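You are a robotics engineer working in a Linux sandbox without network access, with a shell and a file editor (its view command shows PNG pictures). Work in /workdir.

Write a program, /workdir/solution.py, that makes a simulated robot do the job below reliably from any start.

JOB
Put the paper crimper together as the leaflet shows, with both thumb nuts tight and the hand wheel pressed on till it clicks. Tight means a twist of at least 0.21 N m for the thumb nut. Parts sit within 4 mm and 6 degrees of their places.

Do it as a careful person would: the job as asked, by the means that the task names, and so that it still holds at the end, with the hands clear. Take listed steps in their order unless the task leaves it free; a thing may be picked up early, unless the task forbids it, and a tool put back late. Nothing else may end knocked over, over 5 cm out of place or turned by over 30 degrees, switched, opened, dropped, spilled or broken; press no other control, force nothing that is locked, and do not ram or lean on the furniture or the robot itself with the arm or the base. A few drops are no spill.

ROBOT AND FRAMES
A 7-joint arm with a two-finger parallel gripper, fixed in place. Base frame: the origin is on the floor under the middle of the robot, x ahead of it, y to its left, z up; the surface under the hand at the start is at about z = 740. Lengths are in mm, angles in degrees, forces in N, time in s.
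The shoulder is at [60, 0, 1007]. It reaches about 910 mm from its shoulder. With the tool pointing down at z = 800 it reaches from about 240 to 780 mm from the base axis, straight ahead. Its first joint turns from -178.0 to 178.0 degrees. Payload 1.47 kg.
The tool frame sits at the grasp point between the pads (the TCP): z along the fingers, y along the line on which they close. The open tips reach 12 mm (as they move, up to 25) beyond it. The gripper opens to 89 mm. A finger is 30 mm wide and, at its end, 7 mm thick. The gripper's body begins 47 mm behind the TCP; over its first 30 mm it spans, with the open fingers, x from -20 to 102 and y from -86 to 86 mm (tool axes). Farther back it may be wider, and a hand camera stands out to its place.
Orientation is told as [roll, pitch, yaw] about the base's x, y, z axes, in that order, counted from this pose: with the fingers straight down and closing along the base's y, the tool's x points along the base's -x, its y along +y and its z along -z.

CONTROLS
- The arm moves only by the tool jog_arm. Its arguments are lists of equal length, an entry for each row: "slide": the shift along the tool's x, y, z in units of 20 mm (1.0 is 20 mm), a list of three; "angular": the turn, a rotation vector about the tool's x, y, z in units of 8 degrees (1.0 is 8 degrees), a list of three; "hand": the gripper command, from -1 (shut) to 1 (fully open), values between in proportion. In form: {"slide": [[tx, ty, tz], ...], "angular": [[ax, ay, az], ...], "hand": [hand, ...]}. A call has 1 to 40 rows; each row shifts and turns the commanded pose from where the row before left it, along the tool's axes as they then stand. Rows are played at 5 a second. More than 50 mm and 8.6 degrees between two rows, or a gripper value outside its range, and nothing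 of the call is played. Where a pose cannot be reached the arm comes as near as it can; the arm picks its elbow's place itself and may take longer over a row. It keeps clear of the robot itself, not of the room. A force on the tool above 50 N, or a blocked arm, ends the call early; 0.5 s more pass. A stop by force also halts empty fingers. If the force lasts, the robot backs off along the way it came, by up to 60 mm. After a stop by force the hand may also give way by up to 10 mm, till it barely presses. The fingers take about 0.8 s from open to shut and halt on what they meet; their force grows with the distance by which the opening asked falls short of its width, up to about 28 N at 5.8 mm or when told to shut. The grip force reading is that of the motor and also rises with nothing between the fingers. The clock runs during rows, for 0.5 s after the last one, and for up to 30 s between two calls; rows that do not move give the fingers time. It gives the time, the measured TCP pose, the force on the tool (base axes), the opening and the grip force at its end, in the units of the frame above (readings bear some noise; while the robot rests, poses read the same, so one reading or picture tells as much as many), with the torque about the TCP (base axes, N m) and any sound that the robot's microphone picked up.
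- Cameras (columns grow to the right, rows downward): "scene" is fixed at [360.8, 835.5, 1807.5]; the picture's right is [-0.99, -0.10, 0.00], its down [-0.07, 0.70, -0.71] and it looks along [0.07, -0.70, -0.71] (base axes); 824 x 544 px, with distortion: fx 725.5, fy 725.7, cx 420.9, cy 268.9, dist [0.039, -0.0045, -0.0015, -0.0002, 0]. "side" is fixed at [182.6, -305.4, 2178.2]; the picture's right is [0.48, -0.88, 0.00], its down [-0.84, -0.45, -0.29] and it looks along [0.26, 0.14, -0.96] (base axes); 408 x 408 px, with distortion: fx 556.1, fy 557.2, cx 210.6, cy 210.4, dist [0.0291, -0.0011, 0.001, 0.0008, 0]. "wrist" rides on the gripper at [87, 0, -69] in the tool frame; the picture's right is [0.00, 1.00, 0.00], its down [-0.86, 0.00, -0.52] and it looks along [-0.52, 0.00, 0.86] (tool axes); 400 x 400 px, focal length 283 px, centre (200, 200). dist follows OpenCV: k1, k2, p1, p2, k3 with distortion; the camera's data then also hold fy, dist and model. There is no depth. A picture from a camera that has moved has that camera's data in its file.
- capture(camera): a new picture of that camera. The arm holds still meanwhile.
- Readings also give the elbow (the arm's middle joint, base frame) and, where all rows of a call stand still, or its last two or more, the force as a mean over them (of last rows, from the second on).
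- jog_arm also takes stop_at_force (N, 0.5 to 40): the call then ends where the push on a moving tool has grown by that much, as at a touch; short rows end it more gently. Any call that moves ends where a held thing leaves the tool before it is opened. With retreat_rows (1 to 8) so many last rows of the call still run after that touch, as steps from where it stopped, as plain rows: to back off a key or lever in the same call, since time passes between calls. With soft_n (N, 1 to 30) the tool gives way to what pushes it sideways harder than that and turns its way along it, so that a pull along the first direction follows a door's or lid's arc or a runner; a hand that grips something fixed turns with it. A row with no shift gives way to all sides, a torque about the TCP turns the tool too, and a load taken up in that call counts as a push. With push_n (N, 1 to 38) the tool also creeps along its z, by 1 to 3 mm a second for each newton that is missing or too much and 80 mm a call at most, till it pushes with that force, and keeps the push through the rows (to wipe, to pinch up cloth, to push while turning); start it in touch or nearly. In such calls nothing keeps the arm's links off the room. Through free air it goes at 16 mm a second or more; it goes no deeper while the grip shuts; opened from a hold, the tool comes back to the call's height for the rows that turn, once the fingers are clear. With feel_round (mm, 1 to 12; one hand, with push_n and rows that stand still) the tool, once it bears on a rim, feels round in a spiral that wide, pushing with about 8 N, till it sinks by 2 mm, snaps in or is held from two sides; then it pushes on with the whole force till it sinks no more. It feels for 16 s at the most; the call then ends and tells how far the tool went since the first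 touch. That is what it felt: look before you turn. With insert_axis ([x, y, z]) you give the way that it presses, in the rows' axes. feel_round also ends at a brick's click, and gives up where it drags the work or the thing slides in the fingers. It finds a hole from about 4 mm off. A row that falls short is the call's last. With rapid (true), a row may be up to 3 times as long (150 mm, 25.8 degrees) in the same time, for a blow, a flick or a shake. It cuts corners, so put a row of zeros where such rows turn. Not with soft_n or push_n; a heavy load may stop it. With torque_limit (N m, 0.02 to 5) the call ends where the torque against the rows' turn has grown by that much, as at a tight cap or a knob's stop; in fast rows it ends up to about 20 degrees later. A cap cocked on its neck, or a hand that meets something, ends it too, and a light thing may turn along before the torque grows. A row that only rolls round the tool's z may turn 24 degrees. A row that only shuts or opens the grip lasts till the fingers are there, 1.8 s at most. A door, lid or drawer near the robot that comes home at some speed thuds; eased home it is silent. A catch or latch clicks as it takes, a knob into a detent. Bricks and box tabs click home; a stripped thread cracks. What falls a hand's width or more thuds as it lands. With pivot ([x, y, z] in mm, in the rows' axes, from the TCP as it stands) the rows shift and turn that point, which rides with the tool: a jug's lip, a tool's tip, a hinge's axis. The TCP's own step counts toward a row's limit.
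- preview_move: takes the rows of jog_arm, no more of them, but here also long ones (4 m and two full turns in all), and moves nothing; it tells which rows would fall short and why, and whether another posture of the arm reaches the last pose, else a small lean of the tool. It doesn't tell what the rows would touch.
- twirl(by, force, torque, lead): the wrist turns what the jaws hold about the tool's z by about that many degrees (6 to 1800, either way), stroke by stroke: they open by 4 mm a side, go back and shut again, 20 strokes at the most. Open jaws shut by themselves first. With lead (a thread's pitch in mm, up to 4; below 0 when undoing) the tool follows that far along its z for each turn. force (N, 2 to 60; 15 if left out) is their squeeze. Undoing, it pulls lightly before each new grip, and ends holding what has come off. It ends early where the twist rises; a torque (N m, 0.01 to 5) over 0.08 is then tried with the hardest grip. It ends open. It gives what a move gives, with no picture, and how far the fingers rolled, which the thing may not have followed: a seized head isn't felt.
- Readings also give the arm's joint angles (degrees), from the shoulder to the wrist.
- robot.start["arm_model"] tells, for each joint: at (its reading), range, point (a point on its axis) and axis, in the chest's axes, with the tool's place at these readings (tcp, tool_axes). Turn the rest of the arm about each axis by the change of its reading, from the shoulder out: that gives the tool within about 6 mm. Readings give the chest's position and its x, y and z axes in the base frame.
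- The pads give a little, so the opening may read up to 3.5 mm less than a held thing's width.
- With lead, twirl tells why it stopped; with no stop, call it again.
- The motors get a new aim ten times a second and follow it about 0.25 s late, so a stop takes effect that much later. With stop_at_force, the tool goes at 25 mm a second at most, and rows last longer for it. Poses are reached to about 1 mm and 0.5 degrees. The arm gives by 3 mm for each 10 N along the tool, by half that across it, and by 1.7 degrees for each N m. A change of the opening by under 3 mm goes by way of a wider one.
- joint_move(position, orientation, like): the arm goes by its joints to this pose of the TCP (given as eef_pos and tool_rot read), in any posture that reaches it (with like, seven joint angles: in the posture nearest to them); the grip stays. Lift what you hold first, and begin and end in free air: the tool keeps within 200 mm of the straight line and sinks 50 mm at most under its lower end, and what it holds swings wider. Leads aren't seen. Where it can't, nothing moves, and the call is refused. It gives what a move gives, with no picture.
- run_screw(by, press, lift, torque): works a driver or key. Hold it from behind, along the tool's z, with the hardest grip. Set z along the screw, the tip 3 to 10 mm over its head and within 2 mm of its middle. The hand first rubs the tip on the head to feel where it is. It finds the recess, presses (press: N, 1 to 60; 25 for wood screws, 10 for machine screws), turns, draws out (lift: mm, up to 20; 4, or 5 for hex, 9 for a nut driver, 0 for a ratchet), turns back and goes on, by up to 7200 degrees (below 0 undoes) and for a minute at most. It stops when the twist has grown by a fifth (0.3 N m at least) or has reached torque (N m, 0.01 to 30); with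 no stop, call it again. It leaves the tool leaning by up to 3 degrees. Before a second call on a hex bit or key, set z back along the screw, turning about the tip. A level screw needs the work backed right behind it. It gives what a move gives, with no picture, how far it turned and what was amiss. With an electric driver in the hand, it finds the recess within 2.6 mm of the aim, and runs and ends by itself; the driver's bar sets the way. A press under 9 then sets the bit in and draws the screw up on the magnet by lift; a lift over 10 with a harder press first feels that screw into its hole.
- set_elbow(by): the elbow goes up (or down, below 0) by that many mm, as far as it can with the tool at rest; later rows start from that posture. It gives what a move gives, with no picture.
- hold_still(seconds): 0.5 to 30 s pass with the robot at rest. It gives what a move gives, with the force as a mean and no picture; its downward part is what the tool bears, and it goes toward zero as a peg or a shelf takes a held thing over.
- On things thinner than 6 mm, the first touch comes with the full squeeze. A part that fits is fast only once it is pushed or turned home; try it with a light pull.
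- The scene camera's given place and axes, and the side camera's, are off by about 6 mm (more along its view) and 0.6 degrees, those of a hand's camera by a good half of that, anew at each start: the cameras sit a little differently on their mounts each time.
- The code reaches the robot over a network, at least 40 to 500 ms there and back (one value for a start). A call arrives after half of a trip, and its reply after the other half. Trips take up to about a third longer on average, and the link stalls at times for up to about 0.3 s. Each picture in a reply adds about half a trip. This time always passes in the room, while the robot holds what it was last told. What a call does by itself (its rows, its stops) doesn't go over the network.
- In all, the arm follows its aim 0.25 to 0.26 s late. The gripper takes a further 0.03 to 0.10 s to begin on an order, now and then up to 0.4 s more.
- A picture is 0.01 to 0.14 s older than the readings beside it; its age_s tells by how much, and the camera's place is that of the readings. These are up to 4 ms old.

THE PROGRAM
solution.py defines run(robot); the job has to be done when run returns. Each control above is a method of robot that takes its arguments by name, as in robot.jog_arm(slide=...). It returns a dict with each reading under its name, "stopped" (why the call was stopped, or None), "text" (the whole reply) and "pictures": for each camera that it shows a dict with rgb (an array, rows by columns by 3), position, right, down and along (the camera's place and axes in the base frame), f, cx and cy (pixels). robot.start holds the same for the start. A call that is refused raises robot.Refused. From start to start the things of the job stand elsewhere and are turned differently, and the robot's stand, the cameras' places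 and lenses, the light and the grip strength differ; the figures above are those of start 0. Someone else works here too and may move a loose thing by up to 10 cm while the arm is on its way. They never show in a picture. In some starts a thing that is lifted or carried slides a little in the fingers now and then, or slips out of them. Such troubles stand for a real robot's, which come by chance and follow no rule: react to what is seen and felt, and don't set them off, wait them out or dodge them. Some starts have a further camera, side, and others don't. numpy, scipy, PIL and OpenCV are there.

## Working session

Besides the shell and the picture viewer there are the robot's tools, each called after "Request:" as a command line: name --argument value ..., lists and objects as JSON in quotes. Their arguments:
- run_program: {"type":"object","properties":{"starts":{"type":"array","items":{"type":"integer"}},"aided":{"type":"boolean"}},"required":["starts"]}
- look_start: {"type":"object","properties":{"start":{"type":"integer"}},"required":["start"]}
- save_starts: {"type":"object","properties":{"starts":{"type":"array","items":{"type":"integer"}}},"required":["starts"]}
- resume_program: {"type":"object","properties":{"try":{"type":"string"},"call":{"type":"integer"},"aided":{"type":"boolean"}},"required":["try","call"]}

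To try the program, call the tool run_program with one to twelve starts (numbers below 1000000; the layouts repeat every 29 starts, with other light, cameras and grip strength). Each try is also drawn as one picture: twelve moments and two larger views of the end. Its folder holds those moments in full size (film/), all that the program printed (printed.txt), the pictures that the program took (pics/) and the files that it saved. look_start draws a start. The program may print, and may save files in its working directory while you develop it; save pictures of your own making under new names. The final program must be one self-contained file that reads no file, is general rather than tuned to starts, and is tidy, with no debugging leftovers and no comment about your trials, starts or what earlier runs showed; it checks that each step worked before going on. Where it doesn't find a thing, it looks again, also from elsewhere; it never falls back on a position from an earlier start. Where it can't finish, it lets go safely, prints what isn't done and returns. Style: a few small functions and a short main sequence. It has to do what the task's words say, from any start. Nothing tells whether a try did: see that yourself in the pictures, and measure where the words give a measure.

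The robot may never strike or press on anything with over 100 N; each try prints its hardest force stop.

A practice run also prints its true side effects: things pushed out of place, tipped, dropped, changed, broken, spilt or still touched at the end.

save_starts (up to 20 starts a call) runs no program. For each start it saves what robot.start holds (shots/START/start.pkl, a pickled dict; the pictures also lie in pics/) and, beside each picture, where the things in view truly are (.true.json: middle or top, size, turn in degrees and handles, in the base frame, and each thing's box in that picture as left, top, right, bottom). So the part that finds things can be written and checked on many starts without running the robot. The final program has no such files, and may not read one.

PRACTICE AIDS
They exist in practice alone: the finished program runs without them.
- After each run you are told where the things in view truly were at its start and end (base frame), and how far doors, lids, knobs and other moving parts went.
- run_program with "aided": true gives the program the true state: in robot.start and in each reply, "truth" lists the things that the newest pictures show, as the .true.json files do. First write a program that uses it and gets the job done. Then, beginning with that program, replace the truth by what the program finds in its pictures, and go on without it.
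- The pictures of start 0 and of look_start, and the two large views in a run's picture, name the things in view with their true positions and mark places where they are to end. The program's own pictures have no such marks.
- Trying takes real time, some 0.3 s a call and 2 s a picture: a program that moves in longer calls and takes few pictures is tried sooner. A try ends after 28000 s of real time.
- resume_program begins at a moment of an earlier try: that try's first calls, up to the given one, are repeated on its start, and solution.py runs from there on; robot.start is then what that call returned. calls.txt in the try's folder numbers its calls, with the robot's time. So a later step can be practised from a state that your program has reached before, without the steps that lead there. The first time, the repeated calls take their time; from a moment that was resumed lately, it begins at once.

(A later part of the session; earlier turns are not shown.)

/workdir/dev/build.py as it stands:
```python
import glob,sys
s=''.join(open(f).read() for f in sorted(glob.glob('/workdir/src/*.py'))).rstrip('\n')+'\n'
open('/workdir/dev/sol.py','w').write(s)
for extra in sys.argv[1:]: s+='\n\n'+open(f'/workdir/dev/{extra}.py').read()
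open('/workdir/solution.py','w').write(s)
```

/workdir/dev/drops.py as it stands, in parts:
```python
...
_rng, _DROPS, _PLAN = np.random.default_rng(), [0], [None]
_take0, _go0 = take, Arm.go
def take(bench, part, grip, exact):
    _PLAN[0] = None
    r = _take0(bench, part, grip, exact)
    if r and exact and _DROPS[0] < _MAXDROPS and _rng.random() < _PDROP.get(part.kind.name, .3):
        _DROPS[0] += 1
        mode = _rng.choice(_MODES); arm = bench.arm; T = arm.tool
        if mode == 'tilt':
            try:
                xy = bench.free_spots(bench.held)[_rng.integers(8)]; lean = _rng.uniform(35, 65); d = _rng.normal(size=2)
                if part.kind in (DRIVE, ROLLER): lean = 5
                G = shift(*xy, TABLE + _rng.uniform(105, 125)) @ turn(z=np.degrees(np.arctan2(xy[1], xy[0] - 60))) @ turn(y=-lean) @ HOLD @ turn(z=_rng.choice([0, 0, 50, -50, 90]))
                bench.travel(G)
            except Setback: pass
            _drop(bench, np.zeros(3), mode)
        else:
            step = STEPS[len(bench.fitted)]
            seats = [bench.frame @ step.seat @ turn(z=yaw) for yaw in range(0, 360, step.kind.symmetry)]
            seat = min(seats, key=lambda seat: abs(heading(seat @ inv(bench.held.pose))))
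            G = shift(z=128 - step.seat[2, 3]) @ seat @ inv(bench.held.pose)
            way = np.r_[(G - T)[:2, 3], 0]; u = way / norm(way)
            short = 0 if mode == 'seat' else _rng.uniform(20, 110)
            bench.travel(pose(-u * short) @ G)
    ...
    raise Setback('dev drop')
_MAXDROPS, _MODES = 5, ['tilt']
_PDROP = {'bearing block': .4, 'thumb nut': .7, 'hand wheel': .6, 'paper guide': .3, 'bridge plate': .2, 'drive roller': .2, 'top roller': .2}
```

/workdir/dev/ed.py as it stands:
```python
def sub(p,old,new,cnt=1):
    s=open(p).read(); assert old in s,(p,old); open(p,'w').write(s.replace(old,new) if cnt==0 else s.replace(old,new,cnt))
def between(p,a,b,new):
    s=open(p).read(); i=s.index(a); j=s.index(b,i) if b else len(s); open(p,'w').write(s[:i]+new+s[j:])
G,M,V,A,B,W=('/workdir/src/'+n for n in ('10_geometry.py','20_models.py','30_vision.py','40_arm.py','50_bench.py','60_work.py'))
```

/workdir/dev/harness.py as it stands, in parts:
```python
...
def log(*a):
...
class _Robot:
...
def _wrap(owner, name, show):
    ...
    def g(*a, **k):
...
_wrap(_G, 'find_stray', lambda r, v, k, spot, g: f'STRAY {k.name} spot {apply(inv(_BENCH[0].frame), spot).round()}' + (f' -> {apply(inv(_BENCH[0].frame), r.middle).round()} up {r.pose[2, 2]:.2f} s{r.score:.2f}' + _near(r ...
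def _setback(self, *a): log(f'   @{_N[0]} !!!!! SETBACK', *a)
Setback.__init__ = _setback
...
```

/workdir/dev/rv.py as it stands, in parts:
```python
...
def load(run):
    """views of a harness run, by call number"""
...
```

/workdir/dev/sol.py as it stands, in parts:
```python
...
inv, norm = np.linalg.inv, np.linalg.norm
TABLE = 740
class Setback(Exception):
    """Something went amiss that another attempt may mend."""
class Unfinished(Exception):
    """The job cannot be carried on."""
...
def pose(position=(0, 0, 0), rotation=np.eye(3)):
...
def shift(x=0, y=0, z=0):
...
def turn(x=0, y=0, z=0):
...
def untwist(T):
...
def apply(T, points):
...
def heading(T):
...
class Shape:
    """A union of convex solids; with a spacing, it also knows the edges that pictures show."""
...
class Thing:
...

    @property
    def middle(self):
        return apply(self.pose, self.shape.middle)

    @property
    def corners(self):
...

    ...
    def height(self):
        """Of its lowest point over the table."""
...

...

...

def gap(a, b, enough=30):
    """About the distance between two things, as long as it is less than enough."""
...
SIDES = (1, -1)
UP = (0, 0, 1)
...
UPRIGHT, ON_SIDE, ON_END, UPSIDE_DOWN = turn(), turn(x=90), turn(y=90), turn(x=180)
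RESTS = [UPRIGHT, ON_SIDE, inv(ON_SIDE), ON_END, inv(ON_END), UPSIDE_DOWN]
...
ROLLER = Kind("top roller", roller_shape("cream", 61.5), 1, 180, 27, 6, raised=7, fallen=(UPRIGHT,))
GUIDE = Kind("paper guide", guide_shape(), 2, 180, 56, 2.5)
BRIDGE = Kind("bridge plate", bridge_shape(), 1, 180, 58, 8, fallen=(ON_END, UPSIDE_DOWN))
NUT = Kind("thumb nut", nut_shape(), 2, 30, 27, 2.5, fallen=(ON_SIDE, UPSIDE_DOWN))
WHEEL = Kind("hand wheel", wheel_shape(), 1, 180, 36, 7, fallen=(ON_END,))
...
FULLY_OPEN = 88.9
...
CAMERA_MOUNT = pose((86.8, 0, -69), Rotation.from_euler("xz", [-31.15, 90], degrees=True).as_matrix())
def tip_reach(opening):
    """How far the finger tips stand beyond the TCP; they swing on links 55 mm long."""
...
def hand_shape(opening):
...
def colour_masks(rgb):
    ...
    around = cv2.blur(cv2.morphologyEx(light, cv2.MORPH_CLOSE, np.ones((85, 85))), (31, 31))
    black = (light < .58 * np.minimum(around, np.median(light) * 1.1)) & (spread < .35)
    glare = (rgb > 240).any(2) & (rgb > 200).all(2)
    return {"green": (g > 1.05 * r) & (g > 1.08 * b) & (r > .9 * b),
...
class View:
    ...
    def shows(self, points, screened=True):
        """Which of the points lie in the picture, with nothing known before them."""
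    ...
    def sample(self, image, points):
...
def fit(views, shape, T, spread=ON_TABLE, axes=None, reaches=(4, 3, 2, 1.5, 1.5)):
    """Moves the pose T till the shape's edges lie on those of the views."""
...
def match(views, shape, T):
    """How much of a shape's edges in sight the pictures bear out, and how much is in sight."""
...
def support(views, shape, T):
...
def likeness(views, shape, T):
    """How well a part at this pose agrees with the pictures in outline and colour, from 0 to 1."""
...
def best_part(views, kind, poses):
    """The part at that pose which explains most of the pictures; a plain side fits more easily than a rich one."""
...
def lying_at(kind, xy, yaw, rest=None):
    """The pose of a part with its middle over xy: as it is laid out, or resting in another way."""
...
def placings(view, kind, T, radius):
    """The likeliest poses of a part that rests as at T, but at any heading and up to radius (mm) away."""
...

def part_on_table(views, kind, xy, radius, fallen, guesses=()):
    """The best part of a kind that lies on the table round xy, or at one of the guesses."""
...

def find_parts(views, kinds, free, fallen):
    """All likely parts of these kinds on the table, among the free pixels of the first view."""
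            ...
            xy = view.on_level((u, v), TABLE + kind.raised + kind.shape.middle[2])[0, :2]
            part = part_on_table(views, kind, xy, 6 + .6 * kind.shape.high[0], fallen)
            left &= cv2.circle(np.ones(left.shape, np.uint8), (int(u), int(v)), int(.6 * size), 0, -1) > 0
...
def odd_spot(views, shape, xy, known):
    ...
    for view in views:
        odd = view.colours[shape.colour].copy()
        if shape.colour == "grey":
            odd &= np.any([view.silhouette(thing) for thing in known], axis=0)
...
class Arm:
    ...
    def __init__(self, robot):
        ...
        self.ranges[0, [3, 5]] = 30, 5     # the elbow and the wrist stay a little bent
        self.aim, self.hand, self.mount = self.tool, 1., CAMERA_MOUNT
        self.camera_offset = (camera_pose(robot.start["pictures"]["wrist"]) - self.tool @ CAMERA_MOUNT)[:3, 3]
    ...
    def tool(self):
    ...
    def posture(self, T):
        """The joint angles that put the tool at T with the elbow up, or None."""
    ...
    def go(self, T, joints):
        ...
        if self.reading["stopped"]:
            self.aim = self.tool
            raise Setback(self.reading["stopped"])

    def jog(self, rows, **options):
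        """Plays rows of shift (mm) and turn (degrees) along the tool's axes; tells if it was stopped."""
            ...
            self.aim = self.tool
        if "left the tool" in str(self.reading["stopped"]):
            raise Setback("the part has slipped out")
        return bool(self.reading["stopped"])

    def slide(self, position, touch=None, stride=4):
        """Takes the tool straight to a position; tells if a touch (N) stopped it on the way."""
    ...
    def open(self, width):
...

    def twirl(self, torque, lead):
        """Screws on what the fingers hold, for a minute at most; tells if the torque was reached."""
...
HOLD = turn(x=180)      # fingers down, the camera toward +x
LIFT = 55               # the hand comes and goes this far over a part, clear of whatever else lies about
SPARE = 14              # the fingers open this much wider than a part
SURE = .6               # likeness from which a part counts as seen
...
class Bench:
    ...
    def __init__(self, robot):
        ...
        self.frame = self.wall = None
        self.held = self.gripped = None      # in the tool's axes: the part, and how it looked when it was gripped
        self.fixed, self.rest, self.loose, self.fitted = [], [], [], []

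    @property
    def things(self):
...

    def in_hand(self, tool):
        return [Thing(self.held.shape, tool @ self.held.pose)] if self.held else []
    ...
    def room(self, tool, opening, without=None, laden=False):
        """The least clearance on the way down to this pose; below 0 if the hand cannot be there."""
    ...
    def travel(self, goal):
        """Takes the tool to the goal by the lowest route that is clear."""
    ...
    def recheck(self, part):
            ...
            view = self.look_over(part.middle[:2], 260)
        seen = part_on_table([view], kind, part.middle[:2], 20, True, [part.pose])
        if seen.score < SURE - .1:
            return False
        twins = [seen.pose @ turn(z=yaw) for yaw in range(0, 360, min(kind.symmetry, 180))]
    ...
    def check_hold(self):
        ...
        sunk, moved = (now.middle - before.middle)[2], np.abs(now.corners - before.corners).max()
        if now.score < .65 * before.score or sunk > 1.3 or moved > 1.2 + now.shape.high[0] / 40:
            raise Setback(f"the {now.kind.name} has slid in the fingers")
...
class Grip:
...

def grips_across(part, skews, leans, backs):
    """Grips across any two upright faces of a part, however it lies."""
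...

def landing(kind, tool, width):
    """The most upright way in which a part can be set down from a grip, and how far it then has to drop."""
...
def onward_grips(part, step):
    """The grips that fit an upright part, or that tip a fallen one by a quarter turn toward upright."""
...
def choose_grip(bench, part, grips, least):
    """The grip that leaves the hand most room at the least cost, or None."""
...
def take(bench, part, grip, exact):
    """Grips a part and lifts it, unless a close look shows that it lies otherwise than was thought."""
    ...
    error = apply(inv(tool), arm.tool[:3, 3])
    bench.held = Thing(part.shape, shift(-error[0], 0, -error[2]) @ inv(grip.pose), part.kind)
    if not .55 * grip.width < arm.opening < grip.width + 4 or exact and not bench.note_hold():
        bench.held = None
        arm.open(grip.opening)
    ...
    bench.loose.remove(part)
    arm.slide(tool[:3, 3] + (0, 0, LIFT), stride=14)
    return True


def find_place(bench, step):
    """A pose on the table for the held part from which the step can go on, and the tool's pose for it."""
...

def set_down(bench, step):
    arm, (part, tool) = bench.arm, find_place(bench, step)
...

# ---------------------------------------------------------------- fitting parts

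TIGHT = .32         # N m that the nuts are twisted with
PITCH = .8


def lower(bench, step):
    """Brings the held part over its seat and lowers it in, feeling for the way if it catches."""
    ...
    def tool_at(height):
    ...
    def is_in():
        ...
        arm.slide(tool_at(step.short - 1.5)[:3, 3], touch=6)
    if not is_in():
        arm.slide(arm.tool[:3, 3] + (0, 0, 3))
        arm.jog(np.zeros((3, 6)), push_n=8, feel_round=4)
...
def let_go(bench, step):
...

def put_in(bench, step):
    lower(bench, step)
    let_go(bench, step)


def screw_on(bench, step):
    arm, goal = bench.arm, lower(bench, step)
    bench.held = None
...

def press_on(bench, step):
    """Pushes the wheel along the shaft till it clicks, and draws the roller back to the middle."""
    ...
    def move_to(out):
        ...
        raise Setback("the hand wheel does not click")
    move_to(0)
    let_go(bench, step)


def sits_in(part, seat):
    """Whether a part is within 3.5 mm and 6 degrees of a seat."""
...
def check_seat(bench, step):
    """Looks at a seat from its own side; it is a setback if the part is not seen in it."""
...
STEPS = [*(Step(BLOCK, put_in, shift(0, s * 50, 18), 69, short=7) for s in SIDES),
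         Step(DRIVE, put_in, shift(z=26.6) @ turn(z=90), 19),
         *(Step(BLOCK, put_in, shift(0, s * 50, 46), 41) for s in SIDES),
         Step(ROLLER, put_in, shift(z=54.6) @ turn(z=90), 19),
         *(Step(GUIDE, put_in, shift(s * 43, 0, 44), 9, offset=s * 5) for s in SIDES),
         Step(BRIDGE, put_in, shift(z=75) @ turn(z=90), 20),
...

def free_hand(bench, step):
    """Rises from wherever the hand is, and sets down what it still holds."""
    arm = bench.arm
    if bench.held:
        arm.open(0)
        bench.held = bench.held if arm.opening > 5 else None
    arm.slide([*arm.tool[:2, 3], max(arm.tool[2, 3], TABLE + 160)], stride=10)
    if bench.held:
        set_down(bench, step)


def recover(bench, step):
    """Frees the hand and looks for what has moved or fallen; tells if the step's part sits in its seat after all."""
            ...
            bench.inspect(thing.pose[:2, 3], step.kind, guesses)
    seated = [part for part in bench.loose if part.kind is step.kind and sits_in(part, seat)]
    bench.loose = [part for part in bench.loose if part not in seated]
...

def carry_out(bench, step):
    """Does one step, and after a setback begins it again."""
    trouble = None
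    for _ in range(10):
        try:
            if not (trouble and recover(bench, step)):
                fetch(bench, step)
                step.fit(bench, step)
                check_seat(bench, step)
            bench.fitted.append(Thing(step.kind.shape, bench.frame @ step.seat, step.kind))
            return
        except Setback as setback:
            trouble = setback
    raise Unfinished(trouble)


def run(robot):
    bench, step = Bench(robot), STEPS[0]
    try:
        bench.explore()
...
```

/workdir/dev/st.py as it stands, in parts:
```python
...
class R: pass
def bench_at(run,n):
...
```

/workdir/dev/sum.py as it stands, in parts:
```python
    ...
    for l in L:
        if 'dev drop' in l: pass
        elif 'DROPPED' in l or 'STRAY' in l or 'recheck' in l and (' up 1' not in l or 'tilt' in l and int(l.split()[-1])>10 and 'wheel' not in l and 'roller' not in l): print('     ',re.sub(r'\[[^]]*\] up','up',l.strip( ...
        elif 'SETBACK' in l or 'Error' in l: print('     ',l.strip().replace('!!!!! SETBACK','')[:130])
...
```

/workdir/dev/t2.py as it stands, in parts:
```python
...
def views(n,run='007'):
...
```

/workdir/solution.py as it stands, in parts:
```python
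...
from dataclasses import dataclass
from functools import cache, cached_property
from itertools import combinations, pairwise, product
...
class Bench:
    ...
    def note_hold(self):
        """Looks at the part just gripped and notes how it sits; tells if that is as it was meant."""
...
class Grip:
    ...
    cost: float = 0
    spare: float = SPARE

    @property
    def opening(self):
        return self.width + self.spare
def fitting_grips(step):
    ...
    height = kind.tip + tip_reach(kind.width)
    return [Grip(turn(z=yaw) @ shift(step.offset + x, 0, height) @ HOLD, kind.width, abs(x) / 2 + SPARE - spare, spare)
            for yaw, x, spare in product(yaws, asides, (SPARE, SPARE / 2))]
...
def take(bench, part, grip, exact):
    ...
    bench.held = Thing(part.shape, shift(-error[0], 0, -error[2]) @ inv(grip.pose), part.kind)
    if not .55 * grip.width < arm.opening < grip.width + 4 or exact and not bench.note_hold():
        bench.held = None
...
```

View /workdir/v/a.png

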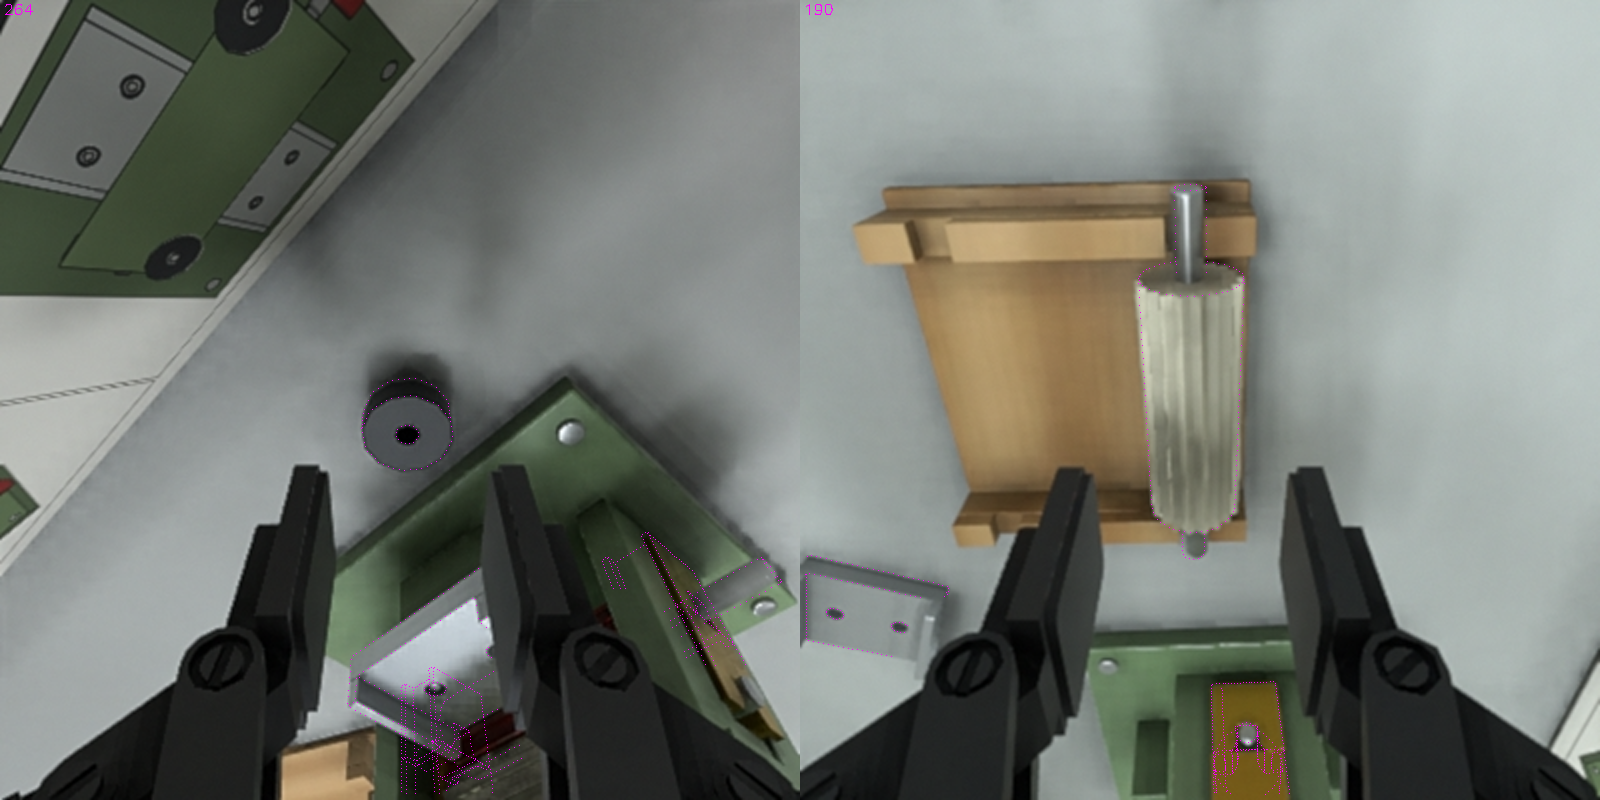

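```bash
cd /workdir/dev && cat > t20.py <<'E'
from st import *
v=load('017_start173')[190]; v.screens+=v.fixed
p=[t for t in things(v) if t.kind is ROLLER][0]
for T in [p.pose]+[T for rest in (None,UPRIGHT) for T in placings(v,ROLLER,lying_at(ROLLER,p.middle[:2],0,rest),20)]:
    T=fit([v],ROLLER.shape,T); print(T[:3,3],heading(T).round(1),'%.2f %.2f'%(support([v],ROLLER.shape,T),likeness([v],ROLLER.shape,T)),match([v],ROLLER.shape,T))
import collections
out=[]
for d in sorted(glob.glob('../runs/01[567]_*')):
    run=d.split('/')[-1]; V=load(run); L=open(d+'/log.txt').read()
    for n,v in V.items():
        if f'@{n} recheck True thumb' in L or f'@{n} recheck False thumb' in L:
            v.screens+=v.fixed; p=min((t for t in things(v) if t.kind is NUT),key=lambda t:norm(t.middle-v.tool[:3,3]))
            T=fit([v],NUT.shape,p.pose); core=apply(T,NUT.shape.core); core=core[v.shows(core)]
            if not len(core): continue
            light=cv2.GaussianBlur(v.rgb.astype(np.float32)+1,(0,0),.7).mean(2); around=cv2.blur(cv2.morphologyEx(light,cv2.MORPH_CLOSE,np.ones((85,85))),(31,31))
            r=v.sample(light/np.minimum(around,np.median(light)*1.1),core); out.append((round(float(np.median(r)),2),round(float(support([v],NUT.shape,T)),2),run[-3:]))
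    load.cache_clear()
print(sorted(out)[-14:],len(out))
E
python t20.py
```

```text
[603.86  94.74 746.78] 88.2 0.56 0.56 (67.96303235604739, 122.0607723272252)
[603.85  94.75 746.78] 88.2 0.56 0.56 (67.78135508032017, 122.05773352598302)
[604.07  94.71 746.78] 88.4 0.55 0.55 (67.29785707328296, 122.07300305375651)
[604.64  96.01 746.78] 85.6 0.43 0.43 (52.83920461471776, 122.33226619600016)
[604.9   91.99 739.78] 89.0 0.55 0.55 (68.69666125382008, 124.19206316082965)
[603.9   91.51 739.78] 91.0 0.40 0.40 (50.015330560486596, 124.24955757283614)
[603.64  92.34 739.78] 85.8 0.39 0.39 (48.094701163836824, 124.37431068112008)
[(0.7, 0.87, '197'), (0.7, 0.87, '197'), (0.7, 0.87, '197'), (0.7, 0.88, '197'), (0.7, 0.88, '197'), (0.71, 0.78, '168'), (0.71, 0.82, '168'), (0.71, 0.82, '168'), (0.71, 0.82, '168'), (0.71, 0.83, '168'), (0.72, 0.83, '168'), (0.72, 0.83, '168'), (0.72, 0.84, '168'), (1.0, 0.06, '166')] 112
```

```bash
cd /workdir/dev
python - <<'E'
from ed import *
# --- vision
sub(V,'''    black = (light < .58 * np.minimum(around, np.median(light) * 1.1)) & (spread < .35)
''','''    black = np.clip(4.2 - 5 * light / np.minimum(around, np.median(light) * 1.1), 0, 1) * (spread < .35)
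''')
between(V,'def part_on_table','def find_parts','''def part_on_table(views, kind, xy, radius, rests, guess=None):
    """The best part of a kind that lies round xy in one of these ways, or near a guess."""
    starts = [lying_at(kind, xy, 0, rest) for rest in rests] + ([] if guess is None else [guess])
    poses = [T for start in starts for T in placings(views[0], kind, start, radius)] + starts[len(rests):]
    return best_part(views, kind, [fit(views, kind.shape, T) for T in poses])


''')
sub(V,"6 + .6 * kind.shape.high[0], fallen)","6 + .6 * kind.shape.high[0], (None, *kind.fallen * fallen))")
sub(V,'''        odd = view.colours[shape.colour].copy()
''','''        odd = view.colours[shape.colour] > .5
''')
sub(B,'''        seen = part_on_table([view], kind, part.middle[:2], 20, True, [part.pose])
        if seen.score < SURE - .1:
''','''        rests = () if kind.raised else (None, *kind.fallen)     # one picture does not tell a roller's height
        seen = part_on_table([view], kind, part.middle[:2], 20, rests, part.pose)
        if seen.score < .45:
''')
sub(M,"fallen=(ON_END, UPSIDE_DOWN))\nNUT","fallen=(turn(x=30.6), ON_SIDE, ON_END, UPSIDE_DOWN))\nNUT")
# --- arm
sub(A,"self.aim, self.hand, self.mount = self.tool, 1., CAMERA_MOUNT","self.aim, self.hand, self.mount, self.knocks = self.tool, 1., CAMERA_MOUNT, 0")
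sub(A,'''            self.aim = self.tool
            raise Setback(self.reading["stopped"])
''','''            self.aim = self.tool
            self.knocks += "left the tool" not in self.reading["stopped"]
            raise (Unfinished if self.knocks > 1 else Setback)(self.reading["stopped"])
''')
sub(A,'''        if "left the tool" in str(self.reading["stopped"]):
            raise Setback("the part has slipped out")
''','')
between(A,'    def slide(','    def twirl','''    def slide(self, position, touch, stride=4):
        """Takes the tool straight to a position; tells if a touch (N) or a lost part stopped it on the way."""
        way = apply(inv(self.aim), position)
        count = int(np.clip(np.ceil(norm(way) / stride), 1, 40))
        return self.jog([[*way / count, 0, 0, 0]] * count, stop_at_force=touch)

    def rise(self, z):
        """Takes the tool straight up to a height; tells if it got there."""
        return z < self.tool[2, 3] or not self.slide([*self.tool[:2, 3], z], 15, stride=10)

    def open(self, width):
        self.hand = float(np.clip(2 * width / FULLY_OPEN - 1, -1, 1))
        if self.jog(np.zeros((1, 6))):
            self.jog(np.zeros((1, 6)))

''')
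# --- bench
sub(B,'''        self.held = self.gripped = None      # in the tool's axes: the part, and how it looked when it was gripped
''','''        self.held = self.gripped = None      # in the tool's axes: the part, and how it looked when it was gripped
        self.width = 0                       # the opening at which it was gripped
''')
sub(B,'''    def in_hand(self, tool):''','''    @property
    def holds(self):
        return self.held is not None and abs(self.arm.opening - self.width) < 2.5

    def in_hand(self, tool):''')
sub(B,"        if now.score < .65 * before.score or sunk","        if not self.holds or now.score < .65 * before.score or sunk")
# --- work
between(W,'def grips_across','def landing','''def pad_area(part, tool, width):
    """How much of a part's outline lies between the pads."""
    outline = cv2.convexHull(np.float32(apply(inv(tool), part.corners)[:, ::2] - (0, tip_reach(width))))
    return cv2.intersectConvexConvex(outline, np.float32([(-15, 0), (-15, -37), (15, -37), (15, 0)]))[0]


def grips_across(part, skews, leans, backs, depths=(None,), spares=(SPARE, SPARE / 2)):
    """Grips across any two upright faces of a part, however it lies: past its middle, or at depths under its top."""
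    level = max((part.pose @ inv(rest) for rest in RESTS), key=lambda T: T[2, 2])
    level[:3, 3] = part.middle
    top = apply(inv(level), part.corners)[:, 2].max()
    is_round = part.kind is NUT and abs(part.pose[2, 2]) > .7
    for square, skew, depth in product(range(0, 360, 30 if is_round else 90), skews[:3] if is_round else skews, depths):
        base = level @ turn(z=square + skew) @ shift(z=top - (depth or min(top + 10, 2 * top - 3)))
        width, least = (np.ptp(apply(inv(T), part.corners)[:, 1]) for T in (base, level @ turn(z=square)))
        for lean, back in product(leans, backs) if width < min(least + 17, FULLY_OPEN - SPARE) else ():
            tool = base @ shift(-back) @ turn(y=-lean) @ HOLD @ shift(np.clip(lean / 2, -15, 15), 0, -tip_reach(width))
            area = pad_area(part, tool, width)
            cost = abs(lean) / 5 + abs(skew) / 3 + abs(back + 2) + 3 * (square % 180 == 90) + 1000 / max(area, 1)
            yield from (Grip(inv(part.pose) @ tool, width, cost + SPARE - spare, spare) for spare in spares if area > 70)


def carrying_grips(part):
    """Leaning, askew or at one end, the hand reaches farther and into narrower places."""
    skews = [0] + [s * skew for skew in range(8, 41, 8) for s in SIDES]
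    return list(grips_across(part, skews, (0, 10, 17, 25, 35, 44, 52, 59, 63), (-2, 3, 7, -8)))


def pinching_grips(part):
    """With the very tips, the hand gets hold of what sticks out of a nook."""
    backs = np.linspace(-1, 1, 7) * (part.shape.high[0] + 6)
    return list(grips_across(part, (0, 10, -10), range(-30, 46, 15), backs, (6, 10, 15), (SPARE / 2, 4)))


''')
sub(W,'''    bench.held = Thing(part.shape, shift(-error[0], 0, -error[2]) @ inv(grip.pose), part.kind)
''','''    bench.held = Thing(part.shape, shift(-error[0], 0, -error[2]) @ inv(grip.pose), part.kind)
    bench.width = arm.opening
''')
sub(W,'''    arm.slide(tool[:3, 3] + (0, 0, LIFT), stride=14)
    return True
''','''    if not (arm.rise(tool[2, 3] + LIFT) and bench.holds):
        raise Setback(f"the {part.kind.name} has not come up")
    return True
''')
between(W,'def set_down','# ---------------------------------------------------------------- fitting parts','''def let_go(bench, spare, z):
    """Opens the fingers a little and rises to a height."""
    arm, bench.held = bench.arm, None
    if arm.hand == -1:
        arm.open(arm.opening + spare)
    if not arm.rise(z):
        raise Unfinished("the hand is caught")


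def set_down(bench, step):
    arm, (part, tool) = bench.arm, find_place(bench, step)
    bench.travel(shift(z=LIFT) @ tool)
    arm.slide(tool[:3, 3] + (0, 0, 15), touch=4)
    if arm.tool[2, 3] < tool[2, 3] + 30:
        arm.slide(tool[:3, 3] - (0, 0, .5), touch=3, stride=2)
    bench.loose.append(part)
    let_go(bench, SPARE, tool[2, 3] + LIFT)


def tip_over(bench, part):
    """Pushes the top of a part toward where its underside faces, so that it falls on that."""
    arm, corners = bench.arm, part.corners
    top = corners[corners[:, 2] > corners[:, 2].max() - 2].mean(0)
    way = turn(z=heading(-part.pose[:, 2:]))
    tools = [pose(top) @ way @ shift(-30, 0, tip_reach(0) - 6) @ turn(z=yaw) @ turn(y=-lean) @ HOLD
             for yaw, lean in product((90, -90, 0, 180), (0, 20))]
    if not (grip := choose_grip(bench, part, [Grip(inv(part.pose) @ tool, 0, spare=0) for tool in tools], 3)):
        raise Setback(f"the hand cannot get at the {part.kind.name}")
    tool = part.pose @ grip.pose
    arm.open(0)
    bench.travel(shift(z=LIFT) @ tool)
    if not arm.slide(tool[:3, 3], touch=4):
        arm.slide(tool[:3, 3] + 28 * way[:3, 0], touch=4)
    bench.loose.remove(part)
    raise Setback(f"the {part.kind.name} does not lie flat")


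def next_grip(bench, step):
    """A part and a grip to go on with, or else one to bring it near or to move a neighbour away with."""
    parts = sorted((part for part in bench.loose if part.kind is step.kind), key=lambda part: norm(part.middle))
    if not parts:
        raise Setback(f"no {step.kind.name} is to be seen")
    if step.kind is BRIDGE and abs(parts[0].pose[2, 1]) > .45 and parts[0].height < 2:
        tip_over(bench, parts[0])
    beside = [other for other in bench.loose if other not in parts and any(gap(other, part) < 20 for part in parts)]
    choices = [*product(parts, [None]), *product(parts + beside, [carrying_grips]), *product(parts, [pinching_grips])]
    for least, (part, others) in product((3, 0), choices):
        if grip := choose_grip(bench, part, others(part) if others else onward_grips(part, step), least):
            return part, grip, part.upright and not others
    tip_over(bench, parts[0])


def fetch(bench, step):
    """Ends with the step's part in a grip for fitting."""
    for _ in range(12):
        part, grip, exact = next_grip(bench, step)
        if take(bench, part, grip, exact):
            if exact:
                return
            set_down(bench, step)
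    raise Setback(f"the {step.kind.name} could not be gripped")


''')
between(W,'''    if not is_in():
        arm.slide(arm.tool''','def press_on','''    if bench.holds and not is_in():
        arm.rise(arm.tool[2, 3] + 3)
        arm.jog(np.zeros((3, 6)), push_n=8, feel_round=4)
    if not (bench.holds and is_in()):
        raise Setback(f"the {step.kind.name} does not go in")
    return tool_at(0)


def put_in(bench, step):
    lower(bench, step)


def screw_on(bench, step):
    arm, goal = bench.arm, lower(bench, step)
    bench.held = None
    if not any(arm.twirl(TIGHT, PITCH * (arm.tool[2, 3] > goal[2, 3] - 1)) for _ in range(5)):
        raise Unfinished("a thumb nut does not get tight")


''')
sub(W,'''    move_to(0)
    let_go(bench, step)
''','''    move_to(0)
''')
sub(W,'''def put_in(bench, step):
    lower(bench, step)


''','')
sub(W,'def lower(bench, step)','def put_in(bench, step)'); sub(W,'bench.arm, lower(bench, step)','bench.arm, put_in(bench, step)')
between(W,'def free_hand','def recover','''def free_hand(bench, step):
    """Rises from wherever the hand is and sets down what it holds; it lets go of what is stuck."""
    if bench.holds and bench.arm.rise(OVER_FRAME):
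        set_down(bench, step)
    else:
        let_go(bench, 9, OVER_FRAME)


''')
sub(W,'''PITCH = .8
''','''PITCH = .8
OVER_FRAME = TABLE + 155
''')
between(W,'def carry_out','def run(','''def carry_out(bench, step):
    """Does one step, and after a setback begins it again."""
    trouble, is_fast = None, step.fit is put_in
    for _ in range(10):
        try:
            if not (trouble and recover(bench, step, is_fast)):
                fetch(bench, step)
                step.fit(bench, step)
                is_fast = True
                let_go(bench, 9, OVER_FRAME)
                check_seat(bench, step)
            bench.fitted.append(Thing(step.kind.shape, bench.frame @ step.seat, step.kind))
            return
        except Setback as setback:
            trouble = setback
    raise Unfinished(trouble)


''')
sub(W,'def recover(bench, step):','def recover(bench, step, is_fast):')
sub(W,"if part.kind is step.kind and sits_in(part, seat)]","if is_fast and part.kind is step.kind and sits_in(part, seat)]")
E
python build.py harness; grep -n "twirl" ../runs/017_start171/log.txt | cut -c1-330
cat > t19.py <<'E'
from st import *
import time
for run,n,step in (('017_start170',140,STEPS[4]),('016_start167',515,STEPS[-1])):
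    b=bench_at(run,n); T=shift(500,0,900)@HOLD; b.arm.reading={'joint angles':b.arm.posture(T),'eef_pos':T[:3,3],'tool_rot':[0,0,180],'gripper_width':28}
    t=time.time(); p,g,e=next_grip(b,step); print(p.kind.name,untwist(inv(b.frame)@p.pose),e,g.cost,g.width,g.spare,pad_area(p,p.pose@g.pose,g.width),untwist(inv(b.frame)@p.pose@g.pose@HOLD),b.room(p.pose@g.pose,g.opening,p),time.time()-t)
E
python t19.py
```

```text
276:#247 t420 twirl {'by': 1080, 'force': 15, 'torque': 0.32, 'lead': 0.8} -> [596.2, 90.0, 866.0] [0.2, -0.5, -0.3] F[-1.0, 0.4, 0.4] w40.0 fingers rolled: 1080.0 strokes: 7 [-0.01, -0.04, -0.04]
277:#248 t484 twirl {'by': 1080, 'force': 15, 'torque': 0.32, 'lead': 0.8} -> [596.2, 90.1, 864.9] [0.5, 0.0, -22.2] F[-0.6, 0.2, -1.1] w40.0 fingers rolled: 408.0 strokes: 9 [0.01, -0.02, 0.01]
278:#249 t550 twirl {'by': 1080, 'force': 15, 'torque': 0.32, 'lead': 0.8} -> [596.9, 90.0, 861.1] [-0.8, -0.2, -179.5] F[0.3, 0.2, -0.2] w42.0 fingers rolled: 748.0 strokes: 7 stopped: the twist at the wrist rose to the torque asked for [0.02, 0.07, 0.01]
332:#295 t687 twirl {'by': 1080, 'force': 15, 'torque': 0.32, 'lead': 0.8} -> [639.6, -9.8, 864.2] [0.3, -0.8, -1.3] F[0.1, 0.2, 0.5] w38.9 fingers rolled: 1080.0 strokes: 7 [0.04, 0.02, 0.01]
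333:#296 t753 twirl {'by': 1080, 'force': 15, 'torque': 0.32, 'lead': 0.8} -> [639.4, -9.2, 863.0] [-0.5, -0.7, -28.4] F[-0.2, 0.4, 0.8] w39.5 fingers rolled: 508.0 strokes: 8 [0.01, -0.02, 0.01]
334:#297 t809 twirl {'by': 1080, 'force': 15, 'torque': 0.32, 'lead': 0.8} -> [638.9, -9.8, 860.9] [-0.1, 1.5, 98.2] F[-0.4, 0.4, -0.2] w41.0 fingers rolled: 640.0 strokes: 6 stopped: the twist at the wrist rose to the torque asked for [-0.02, 0.01, 0.02]
bearing block [-27.42 -26.44  49.25 -80.    34.02  32.07] False 39.919356694442484 28.000000000000057 4 507.780029296875 [-25.24 -14.96  80.32   4.85  12.83  -2.58] 0.2768251810678173 60.744946241378784
hand wheel [ 217.13 -182.08   -0.35    0.      0.    129.43] False 33.01100281761818 39.73360845722402 14 573.2839965820312 [ 199.78 -184.35   31.87    4.09  -62.91    6.67] 4.762574337191026 17.529052257537842
```

```bash
cd /workdir/dev && cat > t21.py <<'E'
from st import *
b=bench_at('017_start170',140); p=[t for t in b.loose if t.height>20][0]
print(inv(b.frame)@p.pose, apply(inv(b.frame),p.corners).min(0),apply(inv(b.frame),p.corners).max(0))
G=pinching_grips(p); R=[(b.room(p.pose@g.pose,g.opening,p),i) for i,g in enumerate(G)]; R.sort(reverse=True); print(len(G))
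for r,i in R[:5]: g=G[i]; print(round(r,1),round(g.cost),round(g.width),g.spare,round(pad_area(p,p.pose@g.pose,g.width)),untwist(inv(b.frame)@p.pose@g.pose@HOLD))
print([n for n in load('017_start170') if 100<n<116])
E
python t21.py; python rv.py 017_start170 105,108,112,115 2 50,50,350,350
```

```text
[[  0.73  -0.68   0.05 -27.42]
 [  0.01   0.09   1.   -26.44]
 [ -0.68  -0.73   0.08  49.25]
 [  0.     0.     0.     1.  ]] [-43.82 -27.5   33.14] [-9.51  2.48 67.58]
1992
0.6 42 28 4 122 [-26.44 -14.89  80.3    4.47  -2.15  -3.19]
0.5 43 32 4 116 [-23.5  -11.82  81.41  41.42  -0.43 164.19]
0.5 47 32 4 116 [-23.5  -11.82  81.41   0.3   28.24 -10.77]
0.3 40 28 4 508 [-25.24 -14.96  80.32   4.85  12.83  -2.58]
0.3 43 28 4 115 [-25.24 -14.96  80.32  19.83  -7.5  176.15]
[105, 108, 112, 115]
```

View /workdir/v/a.png

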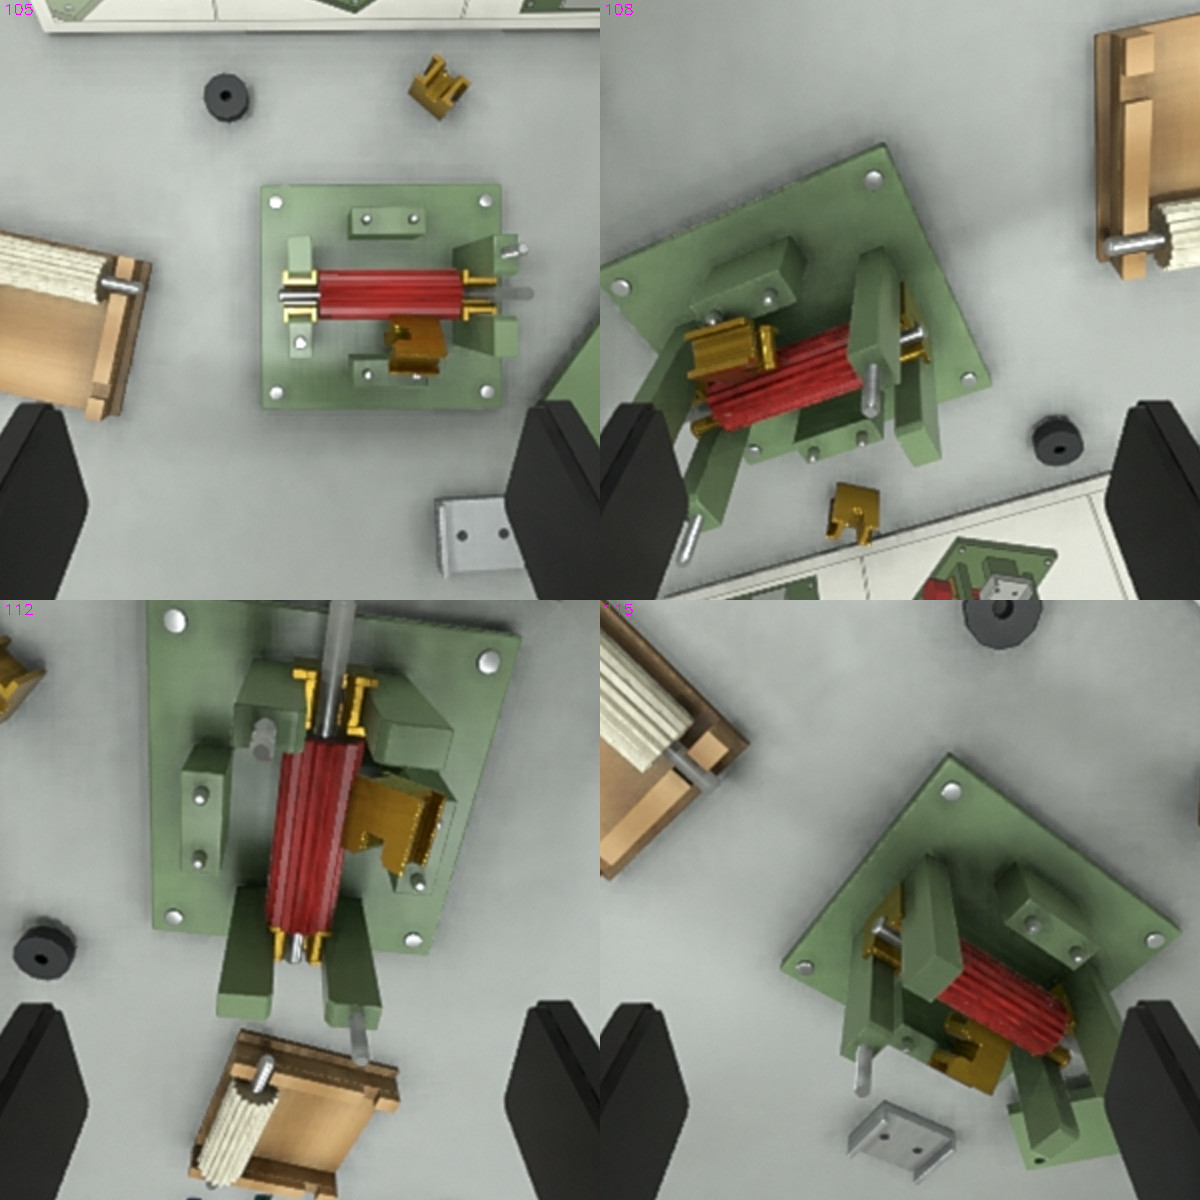

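```bash
cd /workdir/dev && cat > t21.py <<'E'
from st import *
b=bench_at('017_start170',140); p=[t for t in b.loose if t.height>20][0]
G=pinching_grips(p); R=[(b.room(p.pose@g.pose,g.opening,p),i) for i,g in enumerate(G)]; R.sort(reverse=True); print(len(G))
for r,i in R[:3]:
    g=G[i]; T=p.pose@g.pose; H=hand_shape(round(g.opening))
    for z in (0,27,55):
        print(z,sorted((round(gap(Thing(Shape([s]),shift(z=z)@T),t),1),j,t.kind.name if t.kind else 'fix%d'%b.things.index(t)) for j,s in enumerate(H.solids) for t in b.things if t is not p)[:3])
    print(b.arm.posture(T))
E
python t21.py
```

```text
1992
0 [(0.5, 1, 'fix0'), (2.8, 2, 'fix0'), (3.2, 0, 'drive roller')]
27 [(6.9, 0, 'fix0'), (7.2, 1, 'fix0'), (25.3, 6, 'fix0')]
55 [(20.6, 0, 'fix0'), (30, 0, 'bearing block'), (30, 0, 'bearing block')]
[ 12.21  23.16   0.   113.02   5.85  40.8   11.07]
0 [(0.4, 6, 'fix0'), (1.2, 5, 'fix0'), (3.3, 3, 'fix0')]
27 [(5.2, 4, 'fix0'), (8.2, 5, 'fix0'), (19.2, 2, 'fix0')]
55 [(17.0, 4, 'fix0'), (27.6, 1, 'fix0'), (28.9, 5, 'fix0')]
[  10.15   48.2     0.     69.33    7.6    89.7  -160.73]
0 [(0.4, 2, 'fix0'), (1.2, 1, 'fix0'), (3.3, 7, 'fix0')]
27 [(5.2, 0, 'fix0'), (8.2, 1, 'fix0'), (19.2, 6, 'fix0')]
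55 [(17.0, 0, 'fix0'), (27.6, 5, 'fix0'), (28.9, 1, 'fix0')]
[10.16 48.16  0.   69.38  7.6  89.69 19.27]
```

```bash
cd /workdir/dev && python - <<'E'
from ed import *
between(W,'def grips_across','def carrying_grips','''def stances(part):
    """Axes through a part's middle with y across two of its faces and z as near upright as may be."""
    sides = [turn(z=yaw) for yaw in range(0, 360, 30 if part.kind is NUT else 90)] + [ON_SIDE, inv(ON_SIDE)]
    for y in [(part.pose @ side)[:3, 1] for side in sides]:
        if abs(y[2]) < .72:
            x = np.cross(y, UP) / norm(y[:2])
            yield pose(part.middle, np.c_[x, y, np.cross(x, y)])


def grips_across(part, skews, leans, backs, depths=(None,), spares=(SPARE, SPARE / 2)):
    """Grips across any two faces of a part, however it lies: past its middle, or at depths under its top."""
    for stance, skew, depth in product(stances(part), skews[:3] if part.kind is NUT else skews, depths):
        corners = apply(inv(stance), part.corners)
        top, width = corners[:, 2].max(), np.ptp(apply(turn(z=-skew), corners)[:, 1])
        base = stance @ turn(z=skew) @ shift(z=top - (depth or min(top + 10, 2 * top - 3)))
        for lean, back in product(leans, backs) if width < min(np.ptp(corners[:, 1]) + 17, FULLY_OPEN - SPARE) else ():
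            tool = base @ shift(-back) @ turn(y=-lean) @ HOLD @ shift(np.clip(lean / 2, -15, 15), 0, -tip_reach(width))
            area = pad_area(part, tool, width)
            cost = abs(lean) / 5 + abs(skew) / 3 + abs(back + 2) / 2 + 20 * abs(tool[2, 1]) + 500 / max(area, 1)
            yield from (Grip(inv(part.pose) @ tool, width, cost + SPARE - spare, spare) for spare in spares if area > 70)


''')
sub(W,"range(-30, 46, 15), backs, (6, 10, 15)","range(-20, 61, 20), backs, (7, 11, 16, 22)")
E
python build.py harness; sed -i 's/R\[:3\]/R[:2]/' t21.py; cat >> t21.py <<'E'
for r,i in R[:6]: g=G[i]; print(round(r,1),round(g.cost),round(g.width),g.spare,round(pad_area(p,p.pose@g.pose,g.width)),untwist(inv(b.frame)@p.pose@g.pose@HOLD))
E
(python t21.py > ../v/o0.txt 2>&1 & (python t19.py; timeout 300 python t14.py) > ../v/o1.txt 2>&1; wait); tail -6 ../v/o0.txt; cat ../v/o1.txt
```

```text
4.9 31 33 4 71 [-46.22 -10.33  80.17   0.4   -6.62 166.77]
4.9 33 33 4 71 [-46.22 -10.33  80.17   4.52   0.27 -13.1 ]
4.0 32 28 4 109 [-47.35 -13.4   75.82   2.47 -60.08  -5.19]
4.0 29 28 7.0 109 [-47.35 -13.4   75.82   2.47 -60.08  -5.19]
4.0 30 33 7.0 71 [-46.22 -10.33  80.17   4.52   0.27 -13.1 ]
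4.0 28 33 7.0 71 [-46.22 -10.33  80.17   0.4   -6.62 166.77]
bearing block [-27.42 -26.44  49.25 -80.    34.02  32.07] False 27.015039201185402 38.928519974849024 14 392.39996337890625 [-44.39  -4.69  66.16  -9.85 -57.   -26.92] 3.6617679950669846 23.03435230255127
hand wheel [ 217.13 -182.08   -0.35    0.      0.    129.43] False 28.773916685682735 39.73360852663523 14 496.401123046875 [ 195.81 -184.86   31.87    4.09  -62.91    6.67] 5.835731538755179 17.726990222930908
bearing block 0 0 10 [(1, 7.4)] True 0.2
bearing block 0 0 190 [(1, 7.4)] True 0.1
bearing block 0 -1 10 [(0, 0.0), (1, 7.4)] True 1.0
bearing block 0 -1 190 [(1, 7.4)] True 0.1
bearing block -1 0 10 [(0, 7.4), (1, 7.4)] True 0.2
bearing block -1 0 190 [(0, 7.4), (1, 7.4)] True 0.2
thumb nut 0 0 10 [(1, 10.8)] True 0.1
thumb nut 0 0 190 [(1, 10.8)] True 0.1
thumb nut -1 0 10 [(0, 8.1), (1, 10.8)] True 0.3
thumb nut -1 0 190 [(0, 8.1), (1, 10.8)] True 0.2
hand wheel 0 -1 10 [(1, 3.8)] True 0.2
hand wheel 0 -1 190 [(1, 3.8)] True 0.1
paper guide 0 0 10 [(1, 10.4)] True 0.2
paper guide 0 0 190 [(1, 10.4)] True 0.1
paper guide 0 -1 10 [(0, 0.0), (1, 10.3)] True 0.7
paper guide 0 -1 190 [(1, 10.3)] True 0.1
paper guide -1 0 10 [(0, 0.0), (1, 10.3)] True 0.2
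paper guide -1 0 190 [(0, 0.0), (1, 10.3)] True 0.2
Traceback (most recent call last):
  File "/workdir/dev/t14.py", line 11, in <module>
    p,g,e=next_grip(b,step)
          ~~~~~~~~~^^^^^^^^
  File "/workdir/dev/sol.py", line 1188, in next_grip
    tip_over(bench, parts[0])
    ~~~~~~~~^^^^^^^^^^^^^^^^^
  File "/workdir/dev/sol.py", line 1174, in tip_over
    arm.open(0)
    ~~~~~~~~^^^
  File "/workdir/dev/sol.py", line 771, in open
    if self.jog(np.zeros((1, 6))):
       ~~~~~~~~^^^^^^^^^^^^^^^^^^
  File "/workdir/dev/sol.py", line 751, in jog
    self.reading = self.robot.jog_arm(slide=(rows[:, :3] / 20).tolist(), angular=(rows[:, 3:] / 8).tolist(),
                   ^^^^^^^^^^^^^^^^^^
AttributeError: 'R' object has no attribute 'jog_arm'
```

```bash
cd /workdir/dev && python - <<'E'
from ed import *
between(W,'def tip_over','# ---------------------------------------------------------------- fitting parts','''def tip_over(bench, part):
    """Pushes the top of a part toward where its underside faces, so that it falls on that."""
    arm, corners = bench.arm, part.corners
    top, way = corners[corners[:, 2] > corners[:, 2].max() - 2].mean(0), turn(z=heading(-part.pose[:, 2:]))
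    tools = [pose(top) @ way @ shift(-30, 0, tip_reach(0) - 6) @ turn(z=yaw) @ HOLD for yaw in range(0, 360, 45)]
    if grip := choose_grip(bench, part, [Grip(inv(part.pose) @ tool, 0, spare=0) for tool in tools], 3):
        tool = part.pose @ grip.pose
        arm.open(0)
        bench.travel(shift(z=LIFT) @ tool)
        if not arm.slide(tool[:3, 3], touch=4):
            arm.slide(tool[:3, 3] + 28 * way[:3, 0], touch=4)
        bench.loose.remove(part)


def next_grip(bench, step, parts):
    """A part and a grip to go on with, or else one to bring it near or to move a neighbour away with."""
    beside = [other for other in bench.loose if other not in parts and any(gap(other, part) < 20 for part in parts)]
    choices = [*product(parts, [partial(onward_grips, step=step)]),
               *product([part for part in parts + beside if part.height < 8], [carrying_grips]),
               *product(parts, [pinching_grips])]
    for least, (part, grips) in product((3, 0), choices):
        if grip := choose_grip(bench, part, grips(part), least):
            return part, grip
    return parts[0], None


def fetch(bench, step):
    """Ends with the step's part in a grip for fitting."""
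    for _ in range(12):
        parts = sorted((part for part in bench.loose if part.kind is step.kind), key=lambda part: norm(part.middle))
        if not parts:
            raise Setback(f"no {step.kind.name} is to be seen")
        on_edge = step.kind is BRIDGE and abs(parts[0].pose[2, 1]) > .45 and parts[0].height < 2
        part, grip = (parts[0], None) if on_edge else next_grip(bench, step, parts)
        if grip is None:
            if not part.upright:
                tip_over(bench, part)
            break
        if take(bench, part, grip):
            if grip.fitting:
                return
            set_down(bench, step)
    raise Setback(f"the {step.kind.name} could not be gripped")


''')
sub(G,'from functools import cache, cached_property','from functools import cache, cached_property, partial')
sub(W,'''    spare: float = SPARE

''','''    spare: float = SPARE
    fitting: bool = False

''')
between(W,'    return [Grip(turn(z=yaw) @ shift(step.offset','def pad_area','''    tools = [(turn(z=yaw) @ shift(step.offset + x, 0, height) @ HOLD, abs(x) / 2) for yaw, x in product(yaws, asides)]
    return [Grip(tool, kind.width, cost + SPARE - spare, spare, fitting=True)
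            for (tool, cost), spare in product(tools, (SPARE, SPARE / 2))]


''')
sub(W,'def take(bench, part, grip, exact):','def take(bench, part, grip):'); sub(W,'or exact and not bench.note_hold()','or grip.fitting and not bench.note_hold()')
sub(W,"(7, 11, 16, 22), (SPARE / 2, 4))","(7, 11, 16, 22), (SPARE, SPARE / 2, 4))")
sub(W,"(0, 10, -10), range(-20","(0, 8, -8), range(-20")
sub('drops.py','def take(bench, part, grip, exact):\n','def take(bench, part, grip):\n    exact = grip.fitting\n'); sub('drops.py','_take0(bench, part, grip, exact)','_take0(bench, part, grip)')
sub('drops.py',"mode = _rng.choice(_MODES);","mode = _rng.choice(_MODES if part.kind is not BRIDGE else ['tilt', 'tilt', 'pass']);")
sub('drops.py',"_MAXDROPS, _MODES = 5, ['tilt']","_MAXDROPS, _MODES = 8, ['pass', 'pass', 'seat']")
sub('drops.py',"'bearing block': .4, 'thumb nut': .7, 'hand wheel': .6, 'paper guide': .3, 'bridge plate': .2, 'drive roller': .2, 'top roller': .2","'bearing block': .3, 'thumb nut': .5, 'hand wheel': .5, 'paper guide': .35, 'bridge plate': .6, 'drive roller': .3, 'top roller': .3")
sub('harness.py',"def _setback","_wrap(_G, 'tip_over', lambda r, b, p: f'TIPOVER {p.kind.name} {p not in b.loose}')\ndef _setback")
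sub('sum.py',"'DROPPED' in l or","'DROPPED' in l or 'TIPOVER' in l or"); sub('sum.py',"if 'dev drop' in l: pass","if 'dev drop' in l or 'no clear way' in l and 'SETBACK' in l: pass")
E
python build.py harness drops; sed -i 's/p,g,e=next_grip(b,step);/p,g=next_grip(b,step,[t for t in b.loose if t.kind is step.kind and (t.height>20 or t.kind is WHEEL)]); e=g.fitting;/' t19.py; python t19.py; python -m pyflakes ../solution.py 2>&1 | head; cp -r ../src ../v/src_018
```

```text
bearing block [-27.42 -26.44  49.25 -80.    34.02  32.07] False 29.47095288209035 28.000000000000057 7.0 109.43866729736328 [-47.35 -13.4   75.82   2.47 -60.08  -5.19] 3.999022593210288 18.795000076293945
hand wheel [ 217.13 -182.08   -0.35    0.      0.    129.43] False 28.773916685682735 39.73360852663523 14 496.401123046875 [ 195.81 -184.86   31.87    4.09  -62.91    6.67] 5.835731538755179 17.56131362915039
python3.13: No module named pyflakes
```

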